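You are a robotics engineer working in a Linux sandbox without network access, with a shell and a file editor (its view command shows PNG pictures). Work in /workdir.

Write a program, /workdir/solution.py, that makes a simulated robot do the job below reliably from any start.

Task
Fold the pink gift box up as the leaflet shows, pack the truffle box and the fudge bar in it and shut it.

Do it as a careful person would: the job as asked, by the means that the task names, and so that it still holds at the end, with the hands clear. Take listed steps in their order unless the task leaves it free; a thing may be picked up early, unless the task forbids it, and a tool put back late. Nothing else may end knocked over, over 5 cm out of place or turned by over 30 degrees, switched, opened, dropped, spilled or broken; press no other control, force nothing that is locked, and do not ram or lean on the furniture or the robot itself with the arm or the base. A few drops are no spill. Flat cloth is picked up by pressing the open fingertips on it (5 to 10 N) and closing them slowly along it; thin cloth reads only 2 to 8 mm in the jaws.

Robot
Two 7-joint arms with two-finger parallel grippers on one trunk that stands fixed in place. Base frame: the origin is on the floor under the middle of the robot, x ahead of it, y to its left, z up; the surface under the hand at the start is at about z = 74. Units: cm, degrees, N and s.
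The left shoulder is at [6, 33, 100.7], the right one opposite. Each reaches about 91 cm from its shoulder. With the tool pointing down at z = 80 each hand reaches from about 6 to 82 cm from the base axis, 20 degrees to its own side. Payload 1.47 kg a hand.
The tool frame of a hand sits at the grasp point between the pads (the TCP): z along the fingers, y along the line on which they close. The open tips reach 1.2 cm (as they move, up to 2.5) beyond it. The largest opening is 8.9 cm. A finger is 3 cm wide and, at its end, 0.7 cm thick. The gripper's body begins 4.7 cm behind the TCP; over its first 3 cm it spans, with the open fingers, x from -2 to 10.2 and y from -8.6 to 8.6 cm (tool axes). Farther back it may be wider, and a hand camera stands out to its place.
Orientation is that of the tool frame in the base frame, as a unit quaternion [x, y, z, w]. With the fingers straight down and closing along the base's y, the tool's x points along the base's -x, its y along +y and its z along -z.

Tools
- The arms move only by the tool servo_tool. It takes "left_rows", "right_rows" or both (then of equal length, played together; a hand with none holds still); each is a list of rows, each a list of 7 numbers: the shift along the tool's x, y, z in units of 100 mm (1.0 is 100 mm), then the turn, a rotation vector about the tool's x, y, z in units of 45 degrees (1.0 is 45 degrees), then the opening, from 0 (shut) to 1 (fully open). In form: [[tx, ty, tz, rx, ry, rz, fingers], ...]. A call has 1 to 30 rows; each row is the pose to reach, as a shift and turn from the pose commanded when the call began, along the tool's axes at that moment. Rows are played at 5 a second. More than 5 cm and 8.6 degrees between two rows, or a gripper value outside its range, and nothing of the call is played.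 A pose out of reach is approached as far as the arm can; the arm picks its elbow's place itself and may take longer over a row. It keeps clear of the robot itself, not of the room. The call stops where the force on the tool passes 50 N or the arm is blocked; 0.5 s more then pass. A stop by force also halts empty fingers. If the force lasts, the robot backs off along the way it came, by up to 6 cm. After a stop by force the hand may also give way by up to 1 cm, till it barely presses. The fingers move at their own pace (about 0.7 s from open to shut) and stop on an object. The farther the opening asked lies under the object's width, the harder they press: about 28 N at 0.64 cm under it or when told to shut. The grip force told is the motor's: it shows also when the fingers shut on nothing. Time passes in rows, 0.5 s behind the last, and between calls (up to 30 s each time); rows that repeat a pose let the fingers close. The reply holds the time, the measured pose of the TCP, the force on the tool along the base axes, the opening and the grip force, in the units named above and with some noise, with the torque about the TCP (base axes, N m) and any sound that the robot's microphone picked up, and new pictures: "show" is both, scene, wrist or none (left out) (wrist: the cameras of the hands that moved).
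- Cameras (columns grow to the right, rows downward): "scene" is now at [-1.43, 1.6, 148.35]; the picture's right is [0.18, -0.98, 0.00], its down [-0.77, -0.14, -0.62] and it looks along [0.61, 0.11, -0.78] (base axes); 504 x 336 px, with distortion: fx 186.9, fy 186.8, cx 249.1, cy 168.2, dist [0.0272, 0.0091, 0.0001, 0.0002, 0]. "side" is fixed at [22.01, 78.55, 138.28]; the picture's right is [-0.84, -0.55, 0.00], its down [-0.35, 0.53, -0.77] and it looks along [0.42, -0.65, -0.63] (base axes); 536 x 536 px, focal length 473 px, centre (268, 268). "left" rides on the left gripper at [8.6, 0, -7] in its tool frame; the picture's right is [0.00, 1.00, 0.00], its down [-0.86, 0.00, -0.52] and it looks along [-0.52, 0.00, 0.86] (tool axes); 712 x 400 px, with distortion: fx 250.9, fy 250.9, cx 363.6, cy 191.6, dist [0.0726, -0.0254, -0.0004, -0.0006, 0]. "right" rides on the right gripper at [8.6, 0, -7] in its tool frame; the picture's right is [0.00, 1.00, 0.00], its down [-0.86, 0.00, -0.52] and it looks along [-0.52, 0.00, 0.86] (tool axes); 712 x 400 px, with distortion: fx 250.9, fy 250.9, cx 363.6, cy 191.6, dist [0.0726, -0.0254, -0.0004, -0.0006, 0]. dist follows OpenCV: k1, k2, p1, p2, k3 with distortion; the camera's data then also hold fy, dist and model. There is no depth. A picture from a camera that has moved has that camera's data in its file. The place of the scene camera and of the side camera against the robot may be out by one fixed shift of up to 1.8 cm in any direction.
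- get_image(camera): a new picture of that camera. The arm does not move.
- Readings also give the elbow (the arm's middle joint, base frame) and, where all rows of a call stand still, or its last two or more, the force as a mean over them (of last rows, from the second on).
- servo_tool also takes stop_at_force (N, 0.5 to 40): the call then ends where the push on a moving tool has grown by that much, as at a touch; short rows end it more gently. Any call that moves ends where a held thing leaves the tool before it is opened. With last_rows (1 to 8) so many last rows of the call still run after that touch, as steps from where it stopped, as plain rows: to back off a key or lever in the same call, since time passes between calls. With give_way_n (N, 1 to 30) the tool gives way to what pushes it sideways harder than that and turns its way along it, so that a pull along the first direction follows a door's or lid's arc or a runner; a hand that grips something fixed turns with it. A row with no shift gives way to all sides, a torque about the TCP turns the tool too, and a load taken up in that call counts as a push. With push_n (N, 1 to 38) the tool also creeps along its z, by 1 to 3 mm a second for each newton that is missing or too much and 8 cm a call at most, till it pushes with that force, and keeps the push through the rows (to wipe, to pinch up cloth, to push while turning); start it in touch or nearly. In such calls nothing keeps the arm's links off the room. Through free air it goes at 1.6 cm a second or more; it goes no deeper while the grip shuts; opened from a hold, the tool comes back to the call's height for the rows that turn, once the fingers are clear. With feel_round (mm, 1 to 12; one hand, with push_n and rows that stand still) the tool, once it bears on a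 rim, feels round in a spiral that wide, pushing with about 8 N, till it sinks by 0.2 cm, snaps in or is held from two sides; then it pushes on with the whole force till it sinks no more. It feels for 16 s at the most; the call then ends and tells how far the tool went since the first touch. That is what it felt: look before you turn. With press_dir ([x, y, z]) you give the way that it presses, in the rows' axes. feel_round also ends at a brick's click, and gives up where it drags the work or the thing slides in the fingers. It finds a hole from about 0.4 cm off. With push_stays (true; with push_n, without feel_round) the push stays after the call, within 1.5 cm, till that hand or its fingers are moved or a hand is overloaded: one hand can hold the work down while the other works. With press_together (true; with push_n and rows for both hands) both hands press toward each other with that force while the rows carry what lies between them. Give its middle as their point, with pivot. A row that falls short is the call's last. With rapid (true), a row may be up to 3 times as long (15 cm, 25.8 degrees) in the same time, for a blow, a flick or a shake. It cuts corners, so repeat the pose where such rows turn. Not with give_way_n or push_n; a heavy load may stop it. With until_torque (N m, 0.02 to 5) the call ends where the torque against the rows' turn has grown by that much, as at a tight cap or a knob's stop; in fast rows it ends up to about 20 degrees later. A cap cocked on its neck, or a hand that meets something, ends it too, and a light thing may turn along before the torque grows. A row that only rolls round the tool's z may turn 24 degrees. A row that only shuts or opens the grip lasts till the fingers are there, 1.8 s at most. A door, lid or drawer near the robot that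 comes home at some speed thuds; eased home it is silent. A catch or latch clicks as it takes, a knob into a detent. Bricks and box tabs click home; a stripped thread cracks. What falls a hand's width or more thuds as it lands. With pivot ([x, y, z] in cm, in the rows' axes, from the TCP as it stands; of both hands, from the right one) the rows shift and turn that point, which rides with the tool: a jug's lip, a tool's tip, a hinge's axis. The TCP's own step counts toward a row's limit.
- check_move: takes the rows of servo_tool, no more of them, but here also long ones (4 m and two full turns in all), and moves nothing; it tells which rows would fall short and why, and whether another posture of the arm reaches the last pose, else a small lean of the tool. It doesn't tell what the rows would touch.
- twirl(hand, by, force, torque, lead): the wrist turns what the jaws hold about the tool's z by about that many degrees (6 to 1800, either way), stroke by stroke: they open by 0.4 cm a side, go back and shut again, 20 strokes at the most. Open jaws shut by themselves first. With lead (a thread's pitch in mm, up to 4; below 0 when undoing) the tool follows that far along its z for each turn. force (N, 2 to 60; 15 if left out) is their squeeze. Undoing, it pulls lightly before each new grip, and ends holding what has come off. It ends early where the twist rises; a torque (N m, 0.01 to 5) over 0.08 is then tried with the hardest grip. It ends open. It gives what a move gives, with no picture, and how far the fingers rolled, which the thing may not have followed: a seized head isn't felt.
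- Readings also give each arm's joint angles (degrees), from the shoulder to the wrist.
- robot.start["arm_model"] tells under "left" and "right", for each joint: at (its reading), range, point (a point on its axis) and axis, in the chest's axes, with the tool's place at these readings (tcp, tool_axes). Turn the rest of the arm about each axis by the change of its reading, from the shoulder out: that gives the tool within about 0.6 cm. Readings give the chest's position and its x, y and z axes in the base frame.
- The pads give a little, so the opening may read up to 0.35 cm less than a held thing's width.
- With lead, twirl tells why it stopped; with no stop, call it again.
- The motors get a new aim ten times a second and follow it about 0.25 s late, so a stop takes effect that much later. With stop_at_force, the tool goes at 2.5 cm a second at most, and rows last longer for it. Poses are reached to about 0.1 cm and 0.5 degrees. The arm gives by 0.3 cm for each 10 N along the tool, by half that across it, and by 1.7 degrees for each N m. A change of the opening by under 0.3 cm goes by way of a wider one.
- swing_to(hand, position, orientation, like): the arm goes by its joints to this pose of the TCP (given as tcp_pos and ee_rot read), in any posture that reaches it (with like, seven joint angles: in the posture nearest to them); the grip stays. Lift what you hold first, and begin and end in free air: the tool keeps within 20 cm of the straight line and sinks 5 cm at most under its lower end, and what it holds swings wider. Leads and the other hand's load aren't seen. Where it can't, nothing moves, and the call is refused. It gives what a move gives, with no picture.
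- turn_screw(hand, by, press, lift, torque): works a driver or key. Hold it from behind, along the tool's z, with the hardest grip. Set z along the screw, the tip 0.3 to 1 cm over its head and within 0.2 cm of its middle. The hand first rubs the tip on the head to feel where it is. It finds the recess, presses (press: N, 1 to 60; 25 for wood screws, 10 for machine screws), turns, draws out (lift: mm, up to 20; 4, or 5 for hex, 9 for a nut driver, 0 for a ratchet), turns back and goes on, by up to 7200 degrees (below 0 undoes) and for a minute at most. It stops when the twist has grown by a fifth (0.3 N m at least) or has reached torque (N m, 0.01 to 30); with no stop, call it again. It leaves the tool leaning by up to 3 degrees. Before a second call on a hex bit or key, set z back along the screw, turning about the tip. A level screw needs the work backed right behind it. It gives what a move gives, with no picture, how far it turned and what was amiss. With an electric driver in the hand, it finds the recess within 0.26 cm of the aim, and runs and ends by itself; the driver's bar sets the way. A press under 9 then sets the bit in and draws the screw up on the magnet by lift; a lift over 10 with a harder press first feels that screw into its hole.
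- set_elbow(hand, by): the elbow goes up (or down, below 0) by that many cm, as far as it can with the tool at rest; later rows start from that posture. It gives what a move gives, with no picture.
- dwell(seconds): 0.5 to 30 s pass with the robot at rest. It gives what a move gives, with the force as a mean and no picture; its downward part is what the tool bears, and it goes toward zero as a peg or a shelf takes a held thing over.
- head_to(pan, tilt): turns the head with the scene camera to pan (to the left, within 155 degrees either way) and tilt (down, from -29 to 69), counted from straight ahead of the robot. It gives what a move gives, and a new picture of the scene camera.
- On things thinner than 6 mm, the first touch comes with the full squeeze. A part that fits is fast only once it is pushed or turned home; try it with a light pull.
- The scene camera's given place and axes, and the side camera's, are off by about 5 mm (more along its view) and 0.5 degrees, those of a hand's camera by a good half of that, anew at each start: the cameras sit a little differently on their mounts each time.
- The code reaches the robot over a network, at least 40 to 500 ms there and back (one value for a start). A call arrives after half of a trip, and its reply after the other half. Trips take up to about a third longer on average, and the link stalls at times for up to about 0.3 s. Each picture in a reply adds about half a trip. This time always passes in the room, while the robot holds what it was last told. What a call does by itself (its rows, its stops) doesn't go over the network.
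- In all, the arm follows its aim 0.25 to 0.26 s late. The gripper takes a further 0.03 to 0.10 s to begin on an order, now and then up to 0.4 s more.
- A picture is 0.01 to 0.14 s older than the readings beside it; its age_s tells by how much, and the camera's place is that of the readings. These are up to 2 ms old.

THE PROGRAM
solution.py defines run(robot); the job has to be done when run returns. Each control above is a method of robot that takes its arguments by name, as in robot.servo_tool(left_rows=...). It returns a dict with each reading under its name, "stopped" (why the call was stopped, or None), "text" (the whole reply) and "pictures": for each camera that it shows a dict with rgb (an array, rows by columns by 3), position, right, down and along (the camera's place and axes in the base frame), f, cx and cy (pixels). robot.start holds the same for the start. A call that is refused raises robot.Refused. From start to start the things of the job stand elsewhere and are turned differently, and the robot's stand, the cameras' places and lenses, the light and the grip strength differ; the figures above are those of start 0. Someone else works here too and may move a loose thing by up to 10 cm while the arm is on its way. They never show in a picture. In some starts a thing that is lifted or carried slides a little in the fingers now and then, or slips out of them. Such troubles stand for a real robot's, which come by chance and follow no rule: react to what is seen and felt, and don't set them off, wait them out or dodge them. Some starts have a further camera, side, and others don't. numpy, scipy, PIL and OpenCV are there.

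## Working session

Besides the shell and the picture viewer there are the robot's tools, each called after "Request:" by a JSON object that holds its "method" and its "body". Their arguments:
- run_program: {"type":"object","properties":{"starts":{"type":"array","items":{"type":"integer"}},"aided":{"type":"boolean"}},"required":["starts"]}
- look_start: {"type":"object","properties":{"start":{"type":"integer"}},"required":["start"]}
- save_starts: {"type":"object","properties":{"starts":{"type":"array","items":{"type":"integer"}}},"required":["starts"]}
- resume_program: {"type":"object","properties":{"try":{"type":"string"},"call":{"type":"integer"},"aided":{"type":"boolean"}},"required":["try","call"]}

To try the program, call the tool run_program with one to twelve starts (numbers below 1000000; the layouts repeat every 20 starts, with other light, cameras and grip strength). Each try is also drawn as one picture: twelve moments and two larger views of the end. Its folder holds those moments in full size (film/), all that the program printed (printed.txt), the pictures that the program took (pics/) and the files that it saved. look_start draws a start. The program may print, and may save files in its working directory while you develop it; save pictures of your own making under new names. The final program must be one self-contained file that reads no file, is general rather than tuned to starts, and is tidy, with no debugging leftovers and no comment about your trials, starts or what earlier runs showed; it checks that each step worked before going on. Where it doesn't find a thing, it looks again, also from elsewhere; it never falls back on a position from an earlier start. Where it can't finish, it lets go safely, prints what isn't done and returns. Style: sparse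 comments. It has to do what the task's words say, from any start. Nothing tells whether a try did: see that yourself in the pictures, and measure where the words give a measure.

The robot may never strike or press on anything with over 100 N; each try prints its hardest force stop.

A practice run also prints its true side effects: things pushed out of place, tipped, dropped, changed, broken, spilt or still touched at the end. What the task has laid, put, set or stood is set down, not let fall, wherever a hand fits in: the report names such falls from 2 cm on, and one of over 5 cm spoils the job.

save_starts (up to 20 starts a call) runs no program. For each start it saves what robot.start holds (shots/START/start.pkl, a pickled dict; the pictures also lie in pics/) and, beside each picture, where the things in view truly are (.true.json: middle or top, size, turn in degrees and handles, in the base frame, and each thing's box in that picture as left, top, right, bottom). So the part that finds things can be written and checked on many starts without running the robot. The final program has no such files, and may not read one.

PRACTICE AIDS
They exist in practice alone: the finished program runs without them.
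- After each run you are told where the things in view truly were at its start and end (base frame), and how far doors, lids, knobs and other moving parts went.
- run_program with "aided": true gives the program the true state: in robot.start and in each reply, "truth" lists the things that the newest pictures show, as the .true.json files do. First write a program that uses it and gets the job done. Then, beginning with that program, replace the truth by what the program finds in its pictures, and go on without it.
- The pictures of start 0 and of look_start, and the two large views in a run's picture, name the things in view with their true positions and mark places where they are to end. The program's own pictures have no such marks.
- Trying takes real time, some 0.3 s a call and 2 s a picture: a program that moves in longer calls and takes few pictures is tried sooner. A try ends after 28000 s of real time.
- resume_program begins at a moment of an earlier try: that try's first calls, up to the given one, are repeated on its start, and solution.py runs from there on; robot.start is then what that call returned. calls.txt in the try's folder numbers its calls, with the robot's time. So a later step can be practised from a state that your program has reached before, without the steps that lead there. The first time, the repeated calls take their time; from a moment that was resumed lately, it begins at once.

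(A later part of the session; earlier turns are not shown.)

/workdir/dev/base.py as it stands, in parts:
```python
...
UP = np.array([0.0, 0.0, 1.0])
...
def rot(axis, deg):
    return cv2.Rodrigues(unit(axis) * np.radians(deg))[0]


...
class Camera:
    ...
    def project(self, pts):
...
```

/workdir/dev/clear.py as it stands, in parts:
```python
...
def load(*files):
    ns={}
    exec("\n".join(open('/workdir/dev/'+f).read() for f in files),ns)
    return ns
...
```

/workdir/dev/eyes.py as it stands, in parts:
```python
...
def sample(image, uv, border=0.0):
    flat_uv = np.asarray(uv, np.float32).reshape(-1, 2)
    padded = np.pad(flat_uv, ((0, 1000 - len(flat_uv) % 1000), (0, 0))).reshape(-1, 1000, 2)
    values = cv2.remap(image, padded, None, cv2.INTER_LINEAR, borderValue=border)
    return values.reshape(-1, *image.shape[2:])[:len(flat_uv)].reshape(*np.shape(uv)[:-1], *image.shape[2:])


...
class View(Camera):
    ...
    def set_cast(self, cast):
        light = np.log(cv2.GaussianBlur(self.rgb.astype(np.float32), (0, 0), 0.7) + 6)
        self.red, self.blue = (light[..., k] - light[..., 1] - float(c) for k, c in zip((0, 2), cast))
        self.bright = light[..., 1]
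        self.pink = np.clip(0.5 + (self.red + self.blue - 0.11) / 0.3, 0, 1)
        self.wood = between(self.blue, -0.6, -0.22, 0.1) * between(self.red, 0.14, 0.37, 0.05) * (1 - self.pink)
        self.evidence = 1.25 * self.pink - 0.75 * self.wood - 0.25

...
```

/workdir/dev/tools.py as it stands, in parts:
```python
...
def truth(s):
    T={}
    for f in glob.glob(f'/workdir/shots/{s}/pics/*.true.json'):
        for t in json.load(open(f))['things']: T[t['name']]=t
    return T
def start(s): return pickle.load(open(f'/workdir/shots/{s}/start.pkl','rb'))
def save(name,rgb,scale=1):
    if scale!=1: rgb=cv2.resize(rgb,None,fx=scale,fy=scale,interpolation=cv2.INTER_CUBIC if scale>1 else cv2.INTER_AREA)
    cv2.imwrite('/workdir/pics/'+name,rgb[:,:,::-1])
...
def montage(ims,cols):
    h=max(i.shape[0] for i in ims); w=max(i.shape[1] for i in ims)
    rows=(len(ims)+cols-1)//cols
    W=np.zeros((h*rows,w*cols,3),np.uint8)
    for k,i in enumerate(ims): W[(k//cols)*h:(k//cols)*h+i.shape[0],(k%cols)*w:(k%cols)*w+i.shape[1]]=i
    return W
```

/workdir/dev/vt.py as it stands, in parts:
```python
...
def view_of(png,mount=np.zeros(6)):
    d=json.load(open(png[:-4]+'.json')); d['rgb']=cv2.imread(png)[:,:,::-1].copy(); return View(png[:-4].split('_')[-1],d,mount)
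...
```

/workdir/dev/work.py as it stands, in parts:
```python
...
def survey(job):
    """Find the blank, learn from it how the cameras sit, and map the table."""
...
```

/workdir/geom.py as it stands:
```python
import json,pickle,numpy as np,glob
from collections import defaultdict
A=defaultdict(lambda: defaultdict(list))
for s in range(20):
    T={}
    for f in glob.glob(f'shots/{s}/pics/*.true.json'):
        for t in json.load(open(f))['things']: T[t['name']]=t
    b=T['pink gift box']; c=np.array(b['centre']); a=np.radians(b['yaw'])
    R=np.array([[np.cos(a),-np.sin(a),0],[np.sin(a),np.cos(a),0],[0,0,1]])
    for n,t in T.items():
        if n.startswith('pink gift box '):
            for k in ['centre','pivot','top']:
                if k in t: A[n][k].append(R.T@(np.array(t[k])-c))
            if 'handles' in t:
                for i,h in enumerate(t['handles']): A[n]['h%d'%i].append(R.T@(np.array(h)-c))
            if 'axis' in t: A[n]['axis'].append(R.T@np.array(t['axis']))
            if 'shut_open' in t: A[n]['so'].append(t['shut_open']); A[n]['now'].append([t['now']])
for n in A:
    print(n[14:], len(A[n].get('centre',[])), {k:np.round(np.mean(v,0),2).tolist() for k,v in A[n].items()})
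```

```bash
cd /workdir/dev && cat old/e14.py old/e15.py x1.py t5.py; ls old; cat lg; cat pic.py tools.py vt.py
```

```text
def state(J, tag, cams=("left", "right", "scene"), keep=False):
    box = J.box
    J.see(tag, cams)
    seen = J.box
    if not keep:
        J.box = box
    log("     ", " ".join("%s=%.0f" % (SHORT[k], seen.angles[k]) for k in ("front", "back", "lid", "tuck", "left wing", "right wing")),
        [(round(J.arms.last[h + "_gripper_width"], 2), np.round(J.box.R.T @ J.arms.mean_force(h), 1).tolist()) for h in HANDS],
        [np.round(J.arms.joints(h)).astype(int).tolist() for h in HANDS])


def both(J, paths, **options):
    if not J.arms.go({h: [J.box.pose(q) for q in path] for h, path in paths.items()}, **options):
        raise Stop("held up")


def fold_wings(J):
    box = J.box

    def held(hand, lid, wing):
        return on_wing(box.folded(lid=lid, back=np.interp(lid, [0, 15], [box.angles["back"], 89]), **{hand + " wing": wing}), hand)

    first = {h: held(h, 0, 0).but(w=3.0) for h in HANDS}
    both(J, {h: [q.moved(-5 * q.R[:, 2] + [6 * SIGN[h], 0, 0]), q.moved(-5 * q.R[:, 2])] for h, q in first.items()})
    both(J, {h: [q, q] + [q.but(w=0)] * 3 for h, q in first.items()}, cm=2)
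    both(J, {h: [held(h, 0, a) for a in steps(0, 98)] for h in HANDS})
    state(J, "wings")
    both(J, {h: [held(h, a, 98) for a in steps(0, 20, 5)] for h in HANDS})
    state(J, "wings")
    both(J, {h: [held(h, a, w) for a, w in ((25, 96), (29, 92), (32, 89))] for h in HANDS})
    state(J, "wings")
    J.move("left", off_wing(J.here("left"), "left"))
    state(J, "left off")
    J.move("right", [held("right", a, 89) for a in steps(32, 56, 5)] + [held("right", 56, 89)] * 2)
    state(J, "further")
    J.move("right", [held("right", a, 88) for a in steps(56, 37, 5)] + off_wing(held("right", 37, 88), "right"))
    state(J, "off", keep=True)


def bend_tuck(J):
    box = J.box
    hold = on_lid(box, "left")
    n = box.crease("lid").along(box.angles["lid"] - 90)
    J.move("left", [hold.moved([-8, 5, 8]), hold.moved(2 * n + [0, 0, 3]), hold.moved(1.0 * n), hold.moved(0.5 * n), hold.moved(0.1 * n)])
    grip = on_tuck(box, "right", 4.0)
    J.move("right", [grip.moved([9, 0, 0]), grip.moved([4, 0, 0]), grip, grip, grip.but(w=0), grip.but(w=0)])
    state(J, "tuck gripped")
    if J.arms.last["right_gripper_width"] < 0.15:
        raise Stop("no tuck")
    for a, b in ((0, 45), (45, 95)):
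        path = [on_tuck(box.folded(tuck=t), "right") for t in steps(a, b)]
        J.move("right", path + path[-1:] * 2)
        state(J, "tuck")
    path = [on_tuck(box.folded(tuck=t), "right") for t in steps(95, 52)]
    J.move("right", path + [path[-1].but(w=2.0)] * 2 + [path[-1].but(w=2.0).moved([8, 0, 0]), beside("right", 0)])
    state(J, "tuck left", keep=True)


def shut(J):
    box = J.box
    lid, tuck = box.angles["lid"], box.angles["tuck"]
    first = at_tuck(box.folded(tuck=tuck - 8))
    J.move("right", [first.moved([10, -4, 5]), first.moved([0, -1, 3]), first], cm=3.5)

    def follow(states):
        way = [box.folded(lid=a, tuck=t) for a, t in states + states[-1:] * 2]
        both(J, {"left": [on_lid(b, "left") for b in way], "right": [at_tuck(b) for b in way]}, cm=1.2)

    for part in ([(lid, tuck), (41, 62), (48, 72)], [(52, 85), (55, 100)], [(57, 110), (59, 116), (63, 116)], [(66, 114), (68, 111), (70, 108)]):
        follow(part)
        state(J, "tucking %d %d" % part[-1])
    q = J.here("right")
    J.move("right", [q.moved([0, -1.5, 0.5]), q.moved([0, -4, 2]), q.moved([10, -5, 6]), beside("right", 0)], cm=3)
    J.park("right", 0, 0)
    state(J, "entered")
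    for a, b in ((70, 82), (82, 88), (88, 91), (91, 94)):
        path = [on_lid(box.folded(lid=a), "left") for a in steps(a, b, 3)]
        J.move("left", path + path[-1:] * 3)
        state(J, "shutting")
        if J.arms.mean_force("left")[2] > 22:
            break
    q = J.here("left")
    J.move("left", [q.moved([0, 0, z]) for z in (0.3, 0.6, 1, 2, 4, 8)] + [beside("left", 0)])
    J.park("left", 0, 0)
    state(J, "end")
    J.arms.robot.dwell(seconds=20)
    state(J, "later")


@guarded
def run(J):
    take(J, "right", "front", 4, 20, front=89)
    carry(J, "right", Box(50, 14, 74, -74))
    leave(J, "right")
    J.see("carried", ("left", "right", "scene"))
    fold_wings(J)
    bend_tuck(J)
    shut(J)


def state(J, tag, cams=("left", "right", "scene"), keep=False):
    box = J.box
    J.see(tag, cams)
    seen = J.box
    if not keep:
        J.box = box
    log("     ", " ".join("%s=%.0f" % (SHORT[k], seen.angles[k]) for k in ("front", "back", "lid", "tuck", "left wing", "right wing")),
        [(round(J.arms.last[h + "_gripper_width"], 2), np.round(J.box.R.T @ J.arms.mean_force(h), 1).tolist()) for h in HANDS],
        J.arms.last.get("heard", ""))


def bend_tuck(J):
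    box = J.box
    stop = backstop(box)
    J.move("left", [stop.moved([-19, 3, 8]), stop.moved([-3, 3, 4]), stop.moved([0, 1, 0]), stop, stop])
    grip = on_tuck(box, "right", 4.0)
    J.move("right", [grip.moved([9, 0, 0]), grip.moved([4, 0, 0]), grip, grip, grip.but(w=0), grip.but(w=0)])
    state(J, "tuck gripped")
    if J.arms.last["right_gripper_width"] < 0.15:
        raise Stop("no tuck")
    path = [on_tuck(box.folded(tuck=t), "right") for t in steps(0, 95)]
    J.move("right", path + path[-1:] * 2)
    state(J, "tuck")
    lid = box.angles["lid"]
    path = [on_tuck(box.folded(lid=lid + s * (68 - lid), tuck=95 - 43 * s), "right") for s in np.linspace(0, 1, 8)]
    J.move("right", path + path[-1:] * 2)
    state(J, "lowered")
    path = [on_tuck(box.folded(lid=a, tuck=50), "right") for a in steps(68, 52, 4)]
    J.move("right", path + [path[-1].but(w=2.0)] * 2 + [path[-1].but(w=2.0).moved([8, 0, 0]), beside("right", 7)])
    state(J, "tuck left")


def shut(J):
    box = J.box
    path = [steering(box.folded(lid=a, tuck=t), r, lean) for a, t, r, lean in TUCKING]
    J.move("right", [path[0].moved([18, 0, 6]), path[0].moved([0, 0, 4]), path[0].moved([0, 0, 1.5])] + path[:1] * 3, cm=3.5)
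    state(J, "on")
    for i, j in ((1, 3), (3, 5), (5, 7), (7, 9), (9, 11)):
        J.move("right", path[i:j] + path[j - 1:j] * 2, cm=0.7)
        state(J, "tucking %d %d" % TUCKING[j - 1][:2])
    q = J.here("right")
    J.move("right", [q.but(w=7).moved(-q.R[:, 1] * np.sign(q.R[1, 1]))] * 3 + [q.but(w=7).moved([0, -1, 1]), q.but(w=7).moved([0, -2, 6]), q.but(w=0).moved([0, -2, 6]), q.but(w=0).moved([0, -1, 6])])
    state(J, "entered")
    for a, b in ((66, 82), (82, 87), (87, 89), (89, 91), (91, 93), (93, 95)):
        path = [pushing(box.crease("lid"), a, 10.0, rot([1, 0, 0], 12) @ frame(-UP, x=[-1, 0, 0])) for a in steps(a, b, 3)]
        J.move("right", path + path[-1:] * 3)
        heard = J.arms.last.get("heard")
        state(J, "shutting %d %s" % (b, heard))
        if J.arms.mean_force("right")[2] > 15:
            break
    q = J.here("right")
    J.move("right", [q.moved([0, 0, z]) for z in (0.3, 0.6, 1, 2, 4, 8)] + [q.moved([18, -2, 10])])
    q = J.here("left")
    J.move("left", [q.moved([0, 1.5, 0]), q.moved([0, 3, 8]), q.moved([-19, 3, 10])])
    state(J, "end")
    J.arms.robot.dwell(seconds=20)
    state(J, "later")


@guarded
def run(J):
    shut(J)


def run(robot):
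    job = Job(Spy(robot))
    t = time.process_time()
    try:
        views = survey(job)
    except Stop as e:
        return log("STOP", e)
    compare(job, None, "survey %.1fs z=%.2f edge %.0f" % (time.process_time() - t, job.box.o[2], job.table.edge))
    log(job.mounts, job.casts, [np.round(job.arms.joints(h)).astype(int).tolist() for h in HANDS])
    pickle.dump(dict(mounts=job.mounts, casts=job.casts, box=(job.box.o, job.box.yaw), free=job.table.free, edge=job.table.edge), open("survey.pkl", "wb"))
    T = things(robot.start)
    z = []
    for hand in HANDS:
        q = job.box.at(MIDDLE) + [0, -4 * SIGN[hand], CARD]
        q = finger_at(q, leaning([-0.5, -SIGN[hand]], 28), x=-PAD_HALF)
        job.arms.go({hand: [q.moved(8 * UP), q.moved(UP), q]})
        job.press([hand], 10)
        m = job.arms.pose(hand)
        z.append((round((m.p + m.R @ [-PAD_HALF, 0, reach(0)])[2] - CARD, 3), round(job.arms.force(hand)[2], 1)))
        job.arms.go({hand: q.moved([0, -12 * SIGN[hand], 14])})
    log("touch", z)
    for n in ("truffle box", "fudge bar"):
        c, yaw = np.array(T[n]["centre"]), T[n]["yaw"]
        try:
            hand, pose = choose_grip(job, c - 0.9 * UP, yaw, job.box.pose(Pose([0, 0, 0], leaning([0, -1], 0), 0)).but(p=[47, 20, 78], R=leaning([-1, 0], 28)))
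            job.arms.swing(hand, pose.moved(12 * UP))
            job.view(hand)
            log(n, hand, c, yaw)
        except Stop as e:
            log("STOP", e)
from tools import *
from clear import load
import time
ns=load('base.py','kin.py','motion.py','geom.py','eyes.py','table.py','work.py','walls.py','sides.py',*sys.argv[1:]); globals().update(ns)
np.set_printoptions(precision=1,suppress=True,linewidth=200)
class R: pass
def fmt(b): return '(%.0f,%.0f,%.0f)'%(*b.o[:2],b.yaw)
for s in range(20):
    r=R(); r.start=start(s); job=Job(r)
    V=[View(n,p,np.zeros(6)) for n,p in r.start['pictures'].items() if n!='side']
    job.box=find_box(V,Box(0,0,74,0))
    for v in V: v.set_cast(colour_cast([v],job.box))
    job.table=T=Table(V,job.box,job.arms.chain)
    f=glob.glob('/workdir/runs/039_start%d/survey.pkl'%s)
    if f and s not in (1,3,6):
        d=pickle.load(open(f[0],'rb')); T.free=d['free']; T.edge=d['edge']; T.low,T.high=(distances(T.free|(GRID[...,0]<T.edge+k)) for k in (3,48))
    out='%2d edge %.0f %s'%(s,T.edge,fmt(job.box)); t=time.time(); P=[]
    for st in [front_stage(job),back_stage(),side_stage()]+([lid_stage()] if 'lid_stage' in ns else []):
        g,_=T.best_place(st,job.box); out+=' | %s %.1f'%(fmt(g),T.cost(st,g.o[None],g.yaw)[0]); P.append(g)
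    pair,way=plan_drag(job,P[0]); out+=' drag %s'%(fmt(way[-1]) if way else None)
    for a,b in zip(P,P[1:]):
        job.box=a; g,way=plan_carry(job,b); out+=' c%d,%d,%d'%(g.u,g.lean,len(way)-1)
    print(out,'%.1fs'%(time.time()-t))
aid.py
base.py
box.py
clear.py
e1.py
e10.py
e11.py
e12.py
e13.py
e14.py
e15.py
e2.py
e3.py
e4.py
e5.py
e6.py
e7.py
e8.py
e9.py
eyes.py
geom.py
hold.py
kin.py
lid.py
motion.py
pack.py
pic.py
sides.py
t1.py
t2.py
t3.py
t4.py
table.py
tools.py
vt.py
walls.py
work.py
#!/bin/bash
cd /workdir/runs; n=${1:-1}; for d in $(ls -d */ | tail -$n); do echo "== $d"; sed -E 's/ e\[[^]]*\] a[0-9.]+//g' ${d}log.txt | cut -c1-${2:-220}; done
import sys,glob,re
from tools import *
def pictures(tag):
    run=sorted(glob.glob('/workdir/runs/%s*'%tag))[-1]
    calls=[(int(l.split()[0]),float(l.split()[1])) for l in open(run+'/calls.txt') if l.split()[0].isdigit() and ('get_image' in l or 'head_to' in l)]
    fs=sorted(glob.glob(run+'/pics/*.png'),key=lambda f:int(os.path.basename(f).split('_')[0]))
    return [(t,n,f) for (n,t),f in zip(calls[::-1],fs[::-1])][::-1]
if __name__=='__main__':
    P=pictures(sys.argv[1]); ims=[]
    for spec in sys.argv[3:]:
        t,cam,*crop=spec.split(':')
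        tt,n,f=min([p for p in P if p[2].endswith(cam+'.png')],key=lambda p:abs(p[0]-float(t)))
        im=cv2.imread(f)[:,:,::-1]
        if crop:
            x0,y0,x1,y1=map(int,crop[0].split(',')); im=im[y0:y1,x0:x1]
        print(os.path.basename(f),tt,'call',n); ims.append(im)
    save('a.png',montage(ims,2),float(sys.argv[2]))
import json,pickle,glob,os,sys
sys.path.insert(0,'/workdir/dev')
from base import *
def load_cam(png):
    d=json.load(open(png[:-4]+'.json')); d['rgb']=cv2.imread(png)[:,:,::-1].copy(); return Camera(d)
def truth(s):
    T={}
    for f in glob.glob(f'/workdir/shots/{s}/pics/*.true.json'):
        for t in json.load(open(f))['things']: T[t['name']]=t
    return T
def start(s): return pickle.load(open(f'/workdir/shots/{s}/start.pkl','rb'))
def save(name,rgb,scale=1):
    if scale!=1: rgb=cv2.resize(rgb,None,fx=scale,fy=scale,interpolation=cv2.INTER_CUBIC if scale>1 else cv2.INTER_AREA)
    cv2.imwrite('/workdir/pics/'+name,rgb[:,:,::-1])
def ortho(cam,o,ex,ey,w,h,res):
    u,v=np.meshgrid(np.arange(0,w,res),np.arange(0,h,res))
    P=np.array(o)+u[...,None]*np.array(ex)+v[...,None]*np.array(ey)
    uv=cam.project(P).astype(np.float32)
    return cv2.remap(cam.rgb,uv[...,0],uv[...,1],cv2.INTER_CUBIC)
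def montage(ims,cols):
    h=max(i.shape[0] for i in ims); w=max(i.shape[1] for i in ims)
    rows=(len(ims)+cols-1)//cols
    W=np.zeros((h*rows,w*cols,3),np.uint8)
    for k,i in enumerate(ims): W[(k//cols)*h:(k//cols)*h+i.shape[0],(k%cols)*w:(k%cols)*w+i.shape[1]]=i
    return W
from tools import *
from clear import load
import time
ns=load('base.py','kin.py','motion.py','geom.py','eyes.py'); globals().update(ns)
np.set_printoptions(precision=2,suppress=True,linewidth=200)
def view_of(png,mount=np.zeros(6)):
    d=json.load(open(png[:-4]+'.json')); d['rgb']=cv2.imread(png)[:,:,::-1].copy(); return View(png[:-4].split('_')[-1],d,mount)
def draw(v,box,k=2,span=2.5):
    im=cv2.resize(v.rgb,None,fx=k,fy=k,interpolation=cv2.INTER_CUBIC); R,t=placed(box)
    panel,P,n,f,s=find_edges(v,R,t,span)
    for p,ff,ss in zip(v.project(P),f,s):
        cv2.circle(im,tuple(np.round((p+.5)*k-.5).astype(int).tolist()),1,(0,255,0) if ss>.4 and abs(ff)<1 else (255,255,0) if ss>.4 else (0,0,255),-1)
    return im
def show(b): return '%s %.1f '%(b.o,b.yaw)+' '.join('%s=%.0f'%(''.join(w[0] for w in k.split()) if ' ' in k else k,a) for k,a in b.angles.items())
```

```bash
cd /workdir/dev; cat clear.py
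```

```text
"""offline: hand vs panels clearance, and IK along paths"""
import pickle,sys
def load(*files):
    ns={}
    exec("\n".join(open('/workdir/dev/'+f).read() for f in files),ns)
    return ns
import numpy as np, cv2
def boxpts(x,y,z,step=0.45):
    ax=[np.linspace(a,b,max(2,int(abs(b-a)/step)+2)) for a,b in (x,y,z)]
    g=np.stack(np.meshgrid(*ax,indexing='ij'),-1)
    m=np.zeros(g.shape[:3],bool); m[[0,-1]]=True; m[:,[0,-1]]=True; m[:,:,[0,-1]]=True
    return g[m]
def hand_parts(w):
    r=float(np.interp(w,[0,2,4,6,7.5,8.9],[2.55,2.53,2.42,2.1,1.75,1.25]))
    P={}
    Y=np.interp(w,[0,4.5,8.9],[5.2,7.3,8.7]); Z=np.interp(w,[0,4.5,8.9],[-3.8,-5.2,-7])
    for s,n in ((1,'+'),(-1,'-')):
        P['pad'+n]=np.r_[boxpts((-1.55,1.55),(w/2,w/2+.7),(r-4.2,r)),boxpts((-1.1,1.1),(w/2+.7,w/2+1.35),(r-4.2,r-1))]*[1,s,1]
        line=[(w/2+1.35,r-4.2),(w/2+2.0,r-5.2),(Y,Z),(Y,Z-1.2),(5.2,-8.5)]; inner=[(w/2+.2,r-4.2),(max(w/2-2,.3),-4.7)]
        L=np.concatenate([np.linspace(a,b,7) for l in (line,inner) for a,b in zip(l,l[1:])])
        P['link'+n]=np.array([(x,s*y,z) for x in (-1.4,0,1.4) for y,z in L])
    P['body']=np.r_[boxpts((-2.6,2.6),(-5.2,5.2),(-9,-4.7),.9),boxpts((-3.6,3.6),(-5.2,5.2),(-15.5,-9),1.2),boxpts((-5.8,-3.4),(-2,2),(-12.2,-8.3),1)]
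    P['cam']=np.r_[boxpts((7.4,11),(-1.4,1.4),(-10,-6.7),.8),np.linspace((3.7,0,-12),(8,0,-9.5),6)]
    a=np.linspace(0,6.28,16)
    P['wrist']=np.array([(rr*np.cos(t),rr*np.sin(t),z) for z,rr in ((-16,4),(-19,4),(-22,5),(-26,5.5),(-30,5.5)) for t in a])
    return P
def poly_dist(pts,poly):
    poly=np.array(poly,float); a=poly; b=np.roll(poly,-1,0); d=b-a
    t=np.clip(((pts[:,None]-a)*d).sum(-1)/(d*d).sum(-1),0,1)
    dist=np.linalg.norm(pts[:,None]-a-t[...,None]*d,axis=-1).min(1)
    y=pts[:,1:2]; cross=((a[:,1]>y)!=(b[:,1]>y))&(pts[:,0:1]<a[:,0]+(y-a[:,1])*d[:,0]/np.where(d[:,1]==0,1e-9,d[:,1]))
    return np.where(cross.sum(1)%2==1,-dist,dist)
def clearance(ns,box,pose,skip=()):
    out={}
    for part,P in hand_parts(pose.w).items():
        W=pose.p+P@pose.R.T
        out[part,'table']=W[:,2].min()
        for name,(_,_,_,shape) in ns['PANELS'].items():
            if name in skip: continue
            R,t=box.placing(name); q=(W-t)@R
            dz=np.abs(q[:,2]-.15)-.15
            near=dz<2
            if not near.any(): continue
            d=poly_dist(q[near,:2],shape)
            out[part,name]=np.hypot(np.maximum(d,0),np.maximum(dz[near],0)).min()
    return out
def report(ns,items,limit=0.8,skip=()):
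    """items: (tag, box, pose)"""
    for tag,box,pose in items:
        c=clearance(ns,box,pose,skip)
        print(tag,'w%.1f'%pose.w,' '.join('%s/%s:%.1f'%(a,''.join(x[0] for x in b.split()) if ' ' in b else b,v) for (a,b),v in sorted(c.items(),key=lambda k:k[1]) if v<limit))
START=pickle.load(open('/workdir/shots/7/start.pkl','rb'))
def ik(ns,hand,box,path):
    ch=ns['Chain'](START,hand); q,m,c=ch.posture(box.pose(path[0])); Q=[q];M=[m]
    for p in path[1:]:
        q,m,c=ch.solve(box.pose(p),q,15); Q.append(q);M.append(m)
    Q=np.degrees(Q)
    return 'miss %.1f  lo %s hi %s'%(max(M),np.round(Q.min(0)).astype(int).tolist(),np.round(Q.max(0)).astype(int).tolist())
def between(a,b):
    from scipy.spatial import cKDTree
    A,B=[p.p+np.concatenate(list(hand_parts(p.w).values()))@p.R.T for p in (a,b)]
    return cKDTree(A).query(B)[0].min()
def sweep(ns,tag,box,poses,hand=None,other=None):
    dense=[a.towards(c,s) for a,c in zip(poses,poses[1:]) for s in np.linspace(0,1,6)]
    print(tag,[ (lambda m:'%.1f %s'%(m[1],'/'.join(m[0])))(min((min(clearance(ns,box,q).items(),key=lambda k:k[1]) for q in dense[6*i:6*i+6]),key=lambda k:k[1])) for i in range(len(poses)-1)])
    if other: print('   between %.1f'%min(between(q,other) for q in dense))
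    if hand: print('  ',ik(ns,hand,box,dense))
```

```bash
cd /workdir/dev && ls ../runs | tail -20; ls ../runs/039_start0 ../runs/039_start0/pics; cat > /tmp/m.py <<'E'
import sys; sys.path.insert(0,'/workdir/dev')
from tools import *
ims=[]
for s in (0,2,4,5):
    fs=sorted(glob.glob('/workdir/runs/039_start%d/pics/*.png'%s),key=lambda f:int(os.path.basename(f).split('_')[0]))
    ims+= [cv2.imread(f)[:,:,::-1] for f in fs[-2:]]
save('a.png',montage(ims,2),0.8)
ims=[start(s)['pictures']['scene']['rgb'] for s in (0,1,2,5,6,9,13,16,19)]
save('b.png',montage(ims,3),1)
E
python3 /tmp/m.py; python3 -c "
import sys; sys.path.insert(0,'/workdir/dev')
from tools import *
for s in range(20):
    T=truth(s); print(s,[(n[:5],np.round(T[n]['centre'],1).tolist(),T[n]['yaw']) for n in T if n in('truffle box','fudge bar') or 'slab' in n])
print(list(T))
"
```

```text
029_start7
030_start7
031_start7
032_start7
033_start7
034_start7
035_start7
036_start7
037_start7
038_start7
039_start0
039_start1
039_start2
039_start3
039_start4
039_start5
039_start6
039_start7
039_start8
039_start9
../runs/039_start0:
calls.txt
film
film.png
log.txt
pics
printed.txt
solution.py
survey.pkl

../runs/039_start0/pics:
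000_left.json
000_left.png
000_right.json
000_right.png
000_scene.json
000_scene.png
000_side.json
000_side.png
002_left.json
002_left.png
003_right.json
003_right.png
006_left.json
006_left.png
007_right.json
007_right.png
008_scene.json
008_scene.png
010_left.json
010_left.png
011_right.json
011_right.png
027_right.json
027_right.png
031_right.json
031_right.png
0 [('truff', [66.0, -7.1, 76.1], 136.0), ('fudge', [58.9, -15.5, 76.1], 143.0), ('marbl', [62.5, -11.3, 74.6], 139.0)]
1 [('truff', [59.9, -24.4, 76.1], 92.0), ('fudge', [48.9, -25.4, 76.1], 98.0)]
2 [('truff', [45.5, -19.5, 76.1], 175.0), ('fudge', [45.1, -30.5, 76.1], -178.0), ('marbl', [45.3, -25.0, 74.6], 178.0)]
3 [('truff', [62.2, -25.9, 76.1], -57.0), ('fudge', [71.0, -19.3, 76.1], -50.0)]
4 [('truff', [64.8, -26.9, 76.1], -4.0), ('fudge', [65.0, -15.9, 76.1], 3.0)]
5 [('truff', [50.2, -12.4, 76.1], 165.0), ('fudge', [48.0, -23.2, 76.1], 172.0), ('marbl', [49.1, -17.8, 74.6], 168.0)]
6 [('truff', [78.1, -1.0, 76.1], 127.0), ('fudge', [69.8, -8.1, 76.1], 134.0)]
7 [('truff', [61.8, -11.3, 76.1], 131.0), ('fudge', [54.0, -19.0, 76.1], 138.0), ('marbl', [57.9, -15.2, 74.6], 135.0)]
8 [('truff', [53.4, -16.3, 76.1], 90.0), ('fudge', [42.4, -16.9, 76.1], 96.0), ('marbl', [47.9, -16.6, 74.6], 93.0)]
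9 [('truff', [55.3, -14.2, 76.1], 3.0), ('fudge', [54.1, -3.3, 76.1], 10.0), ('marbl', [54.7, -8.8, 74.6], 6.0)]
10 [('truff', [61.2, -20.2, 76.1], 81.0), ('fudge', [50.2, -19.0, 76.1], 87.0), ('marbl', [55.7, -19.6, 74.6], 84.0)]
11 [('truff', [60.8, -27.7, 76.1], 5.0), ('fudge', [59.3, -16.9, 76.1], 11.0)]
12 [('truff', [41.6, -28.4, 76.1], 84.0), ('fudge', [30.6, -27.8, 76.1], 90.0), ('marbl', [36.1, -28.1, 74.6], 87.0)]
13 [('truff', [49.7, -10.6, 76.1], 126.0), ('fudge', [41.2, -17.6, 76.1], 132.0), ('marbl', [45.5, -14.1, 74.6], 129.0)]
14 [('truff', [48.3, -12.8, 76.1], 172.0), ('fudge', [47.3, -23.8, 76.1], 178.0), ('marbl', [47.8, -18.3, 74.6], 175.0)]
15 [('truff', [63.1, -40.0, 76.1], 32.0), ('fudge', [56.7, -31.0, 76.1], 39.0), ('marbl', [59.9, -35.5, 74.6], 36.0)]
16 [('truff', [55.5, -29.9, 76.1], 146.0), ('fudge', [49.8, -39.3, 76.1], 152.0)]
17 [('truff', [47.3, -14.5, 76.1], -72.0), ('fudge', [57.6, -10.5, 76.1], -66.0), ('marbl', [52.5, -12.5, 74.6], -69.0)]
18 [('truff', [57.1, -30.4, 76.1], 51.0), ('fudge', [48.2, -24.0, 76.1], 58.0), ('marbl', [52.7, -27.2, 74.6], 55.0)]
19 [('truff', [46.0, -23.3, 76.1], -86.0), ('fudge', [56.9, -21.9, 76.1], -79.0), ('marbl', [51.5, -22.6, 74.6], -83.0)]
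['pink gift box', 'truffle box', 'pink gift box inside', 'fudge bar', 'pink gift box front wall', 'marble slab', 'pink gift box right inner wall', 'pink gift box right wall top', 'pink gift box left front ear', 'pink gift box right front ear', 'pink gift box right outer wall', 'pink gift box right back ear', 'pink gift box left outer wall', 'pink gift box left wall top', 'pink gift box back wall', 'pink gift box right lid wing']
```

View /workdir/pics/a.png

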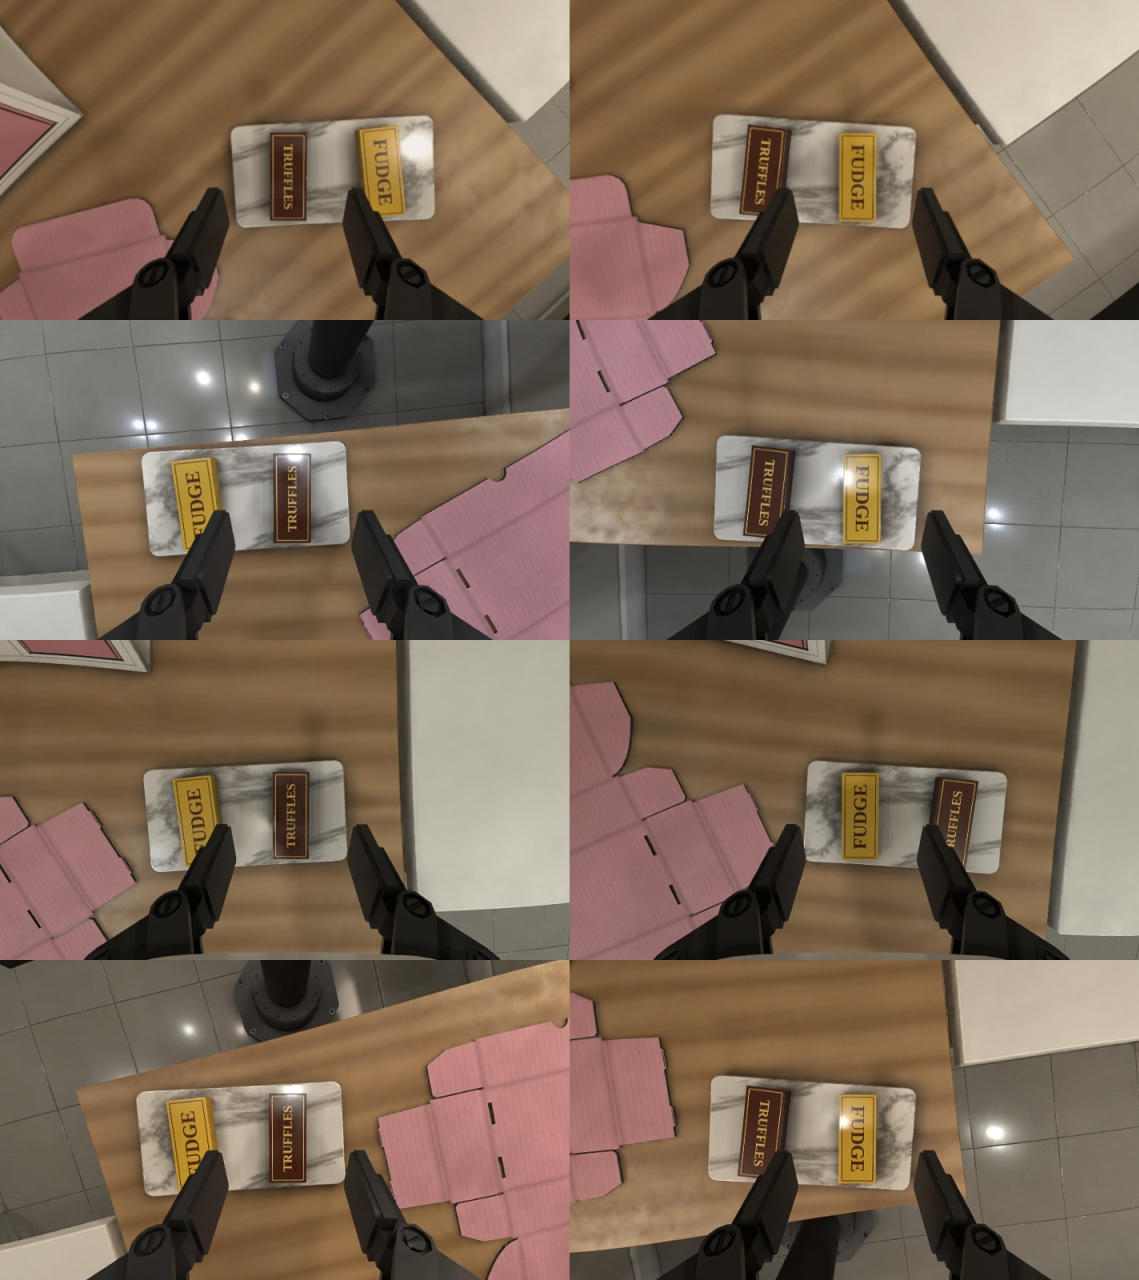

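View /workdir/pics/b.png

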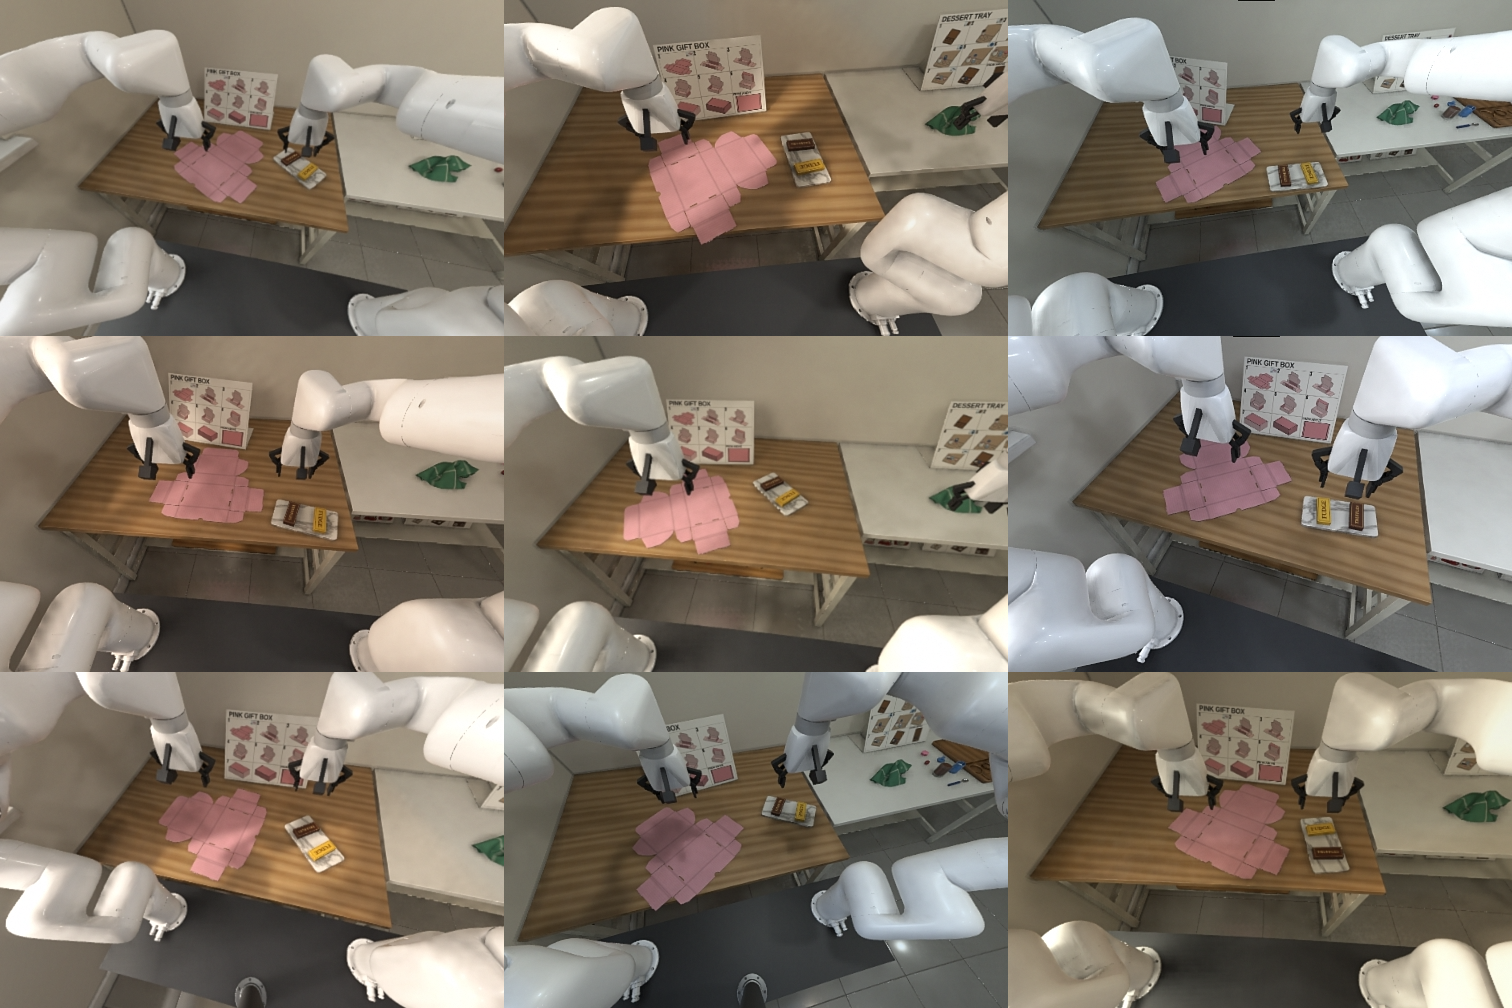

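```bash
cd /workdir/dev && cat > /tmp/m.py <<'E'
import sys; sys.path.insert(0,'/workdir/dev')
from vt import *
ims=[]
for s in (0,2,4,5,7,8,9):
    fs=sorted(glob.glob('/workdir/runs/039_start%d/pics/*.png'%s),key=lambda f:int(os.path.basename(f).split('_')[0]))
    d=pickle.load(open('/workdir/runs/039_start%d/survey.pkl'%s,'rb')); T=truth(s)
    for f in [fs[-2]]+[f for f in fs if 'scene' in f][-1:]:
        n=f[:-4].split('_')[-1]
        v=view_of(f,d['mounts'][n]); v.set_cast(d['casts'][n])
        out=[]
        for k in ('truffle box','fudge bar'):
            c=np.array(T[k]['centre'])+[0,0,.9]; R=rot(UP,T[k]['yaw'])
            P=c+np.array([(a,b,0) for a in np.linspace(-4.9,4.9,25) for b in np.linspace(-1.9,1.9,12)])@R.T
            uv=v.project(P)
            out.append([np.percentile(sample(im,uv),[20,50,80]).round(2).tolist() for im in (v.red,v.blue,v.bright-np.median(v.bright[v.wood>.9]))])
        w=v.wood>0.3
        print(s,n[0],out[0],out[1][1], 'wood',np.percentile(v.red[w],[50,95]).round(2),np.percentile(v.blue[w],[5,50]).round(2))
        if s in(2,4,9):
            ims+=[np.uint8(np.clip(np.dstack([x]*3),0,1)*255) for x in ((v.red-.2)/.4,(-v.blue-.3)/.6)]
save('a.png',montage(ims,4),0.6)
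E
python3 /tmp/m.py
```

```text
0 r [[0.32, 0.4, 0.5], [-0.5, -0.38, -0.29], [-0.94, -0.71, -0.27]] [-0.86, -0.74, -0.51] wood [0.26 0.3 ] [-0.43 -0.37]
0 s [[0.31, 0.34, 0.38], [-0.4, -0.35, -0.3], [-0.58, -0.47, -0.28]] [-0.93, -0.8, -0.64] wood [0.26 0.29] [-0.43 -0.38]
2 r [[0.19, 0.32, 0.47], [-0.44, -0.33, -0.11], [-0.89, -0.5, 0.03]] [-1.03, -0.91, -0.71] wood [0.23 0.27] [-0.42 -0.37]
2 s [[0.3, 0.38, 0.45], [-0.49, -0.4, -0.31], [-0.44, -0.28, 0.01]] [-0.95, -0.88, -0.7] wood [0.24 0.32] [-0.46 -0.38]
4 r [[0.27, 0.36, 0.44], [-0.44, -0.33, -0.24], [-0.92, -0.73, -0.36]] [-0.97, -0.81, -0.59] wood [0.23 0.27] [-0.41 -0.36]
4 s [[0.22, 0.32, 0.35], [-0.37, -0.34, -0.21], [-0.47, -0.29, -0.06]] [-0.75, -0.4, -0.04] wood [0.24 0.28] [-0.44 -0.38]
5 r [[0.19, 0.39, 0.51], [-0.51, -0.35, -0.14], [-0.96, -0.66, 0.01]] [-1.07, -0.88, -0.54] wood [0.24 0.27] [-0.41 -0.33]
5 s [[0.3, 0.37, 0.45], [-0.45, -0.39, -0.31], [-0.58, -0.42, -0.15]] [-0.99, -0.92, -0.71] wood [0.25 0.29] [-0.45 -0.39]
7 r [[0.3, 0.39, 0.48], [-0.45, -0.33, -0.23], [-1.07, -0.83, -0.44]] [-0.88, -0.7, -0.5] wood [0.26 0.31] [-0.44 -0.38]
7 s [[0.07, 0.18, 0.28], [-0.27, -0.16, -0.07], [-1.06, -0.74, -0.48]] [-0.83, -0.78, -0.67] wood [0.27 0.31] [-0.44 -0.38]
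8 r [[0.28, 0.42, 0.49], [-0.49, -0.37, -0.28], [-1.0, -0.85, -0.27]] [-0.99, -0.92, -0.8] wood [0.25 0.29] [-0.42 -0.36]
8 s [[0.06, 0.16, 0.29], [-0.24, -0.16, -0.08], [-0.98, -0.71, -0.51]] [-0.86, -0.81, -0.7] wood [0.25 0.28] [-0.42 -0.37]
9 r [[0.25, 0.34, 0.46], [-0.38, -0.29, -0.2], [-0.94, -0.64, -0.26]] [-1.03, -0.91, -0.58] wood [0.23 0.27] [-0.4  -0.35]
9 s [[0.26, 0.35, 0.38], [-0.37, -0.33, -0.26], [-0.57, -0.4, -0.13]] [-0.88, -0.83, -0.66] wood [0.24 0.27] [-0.42 -0.37]
```

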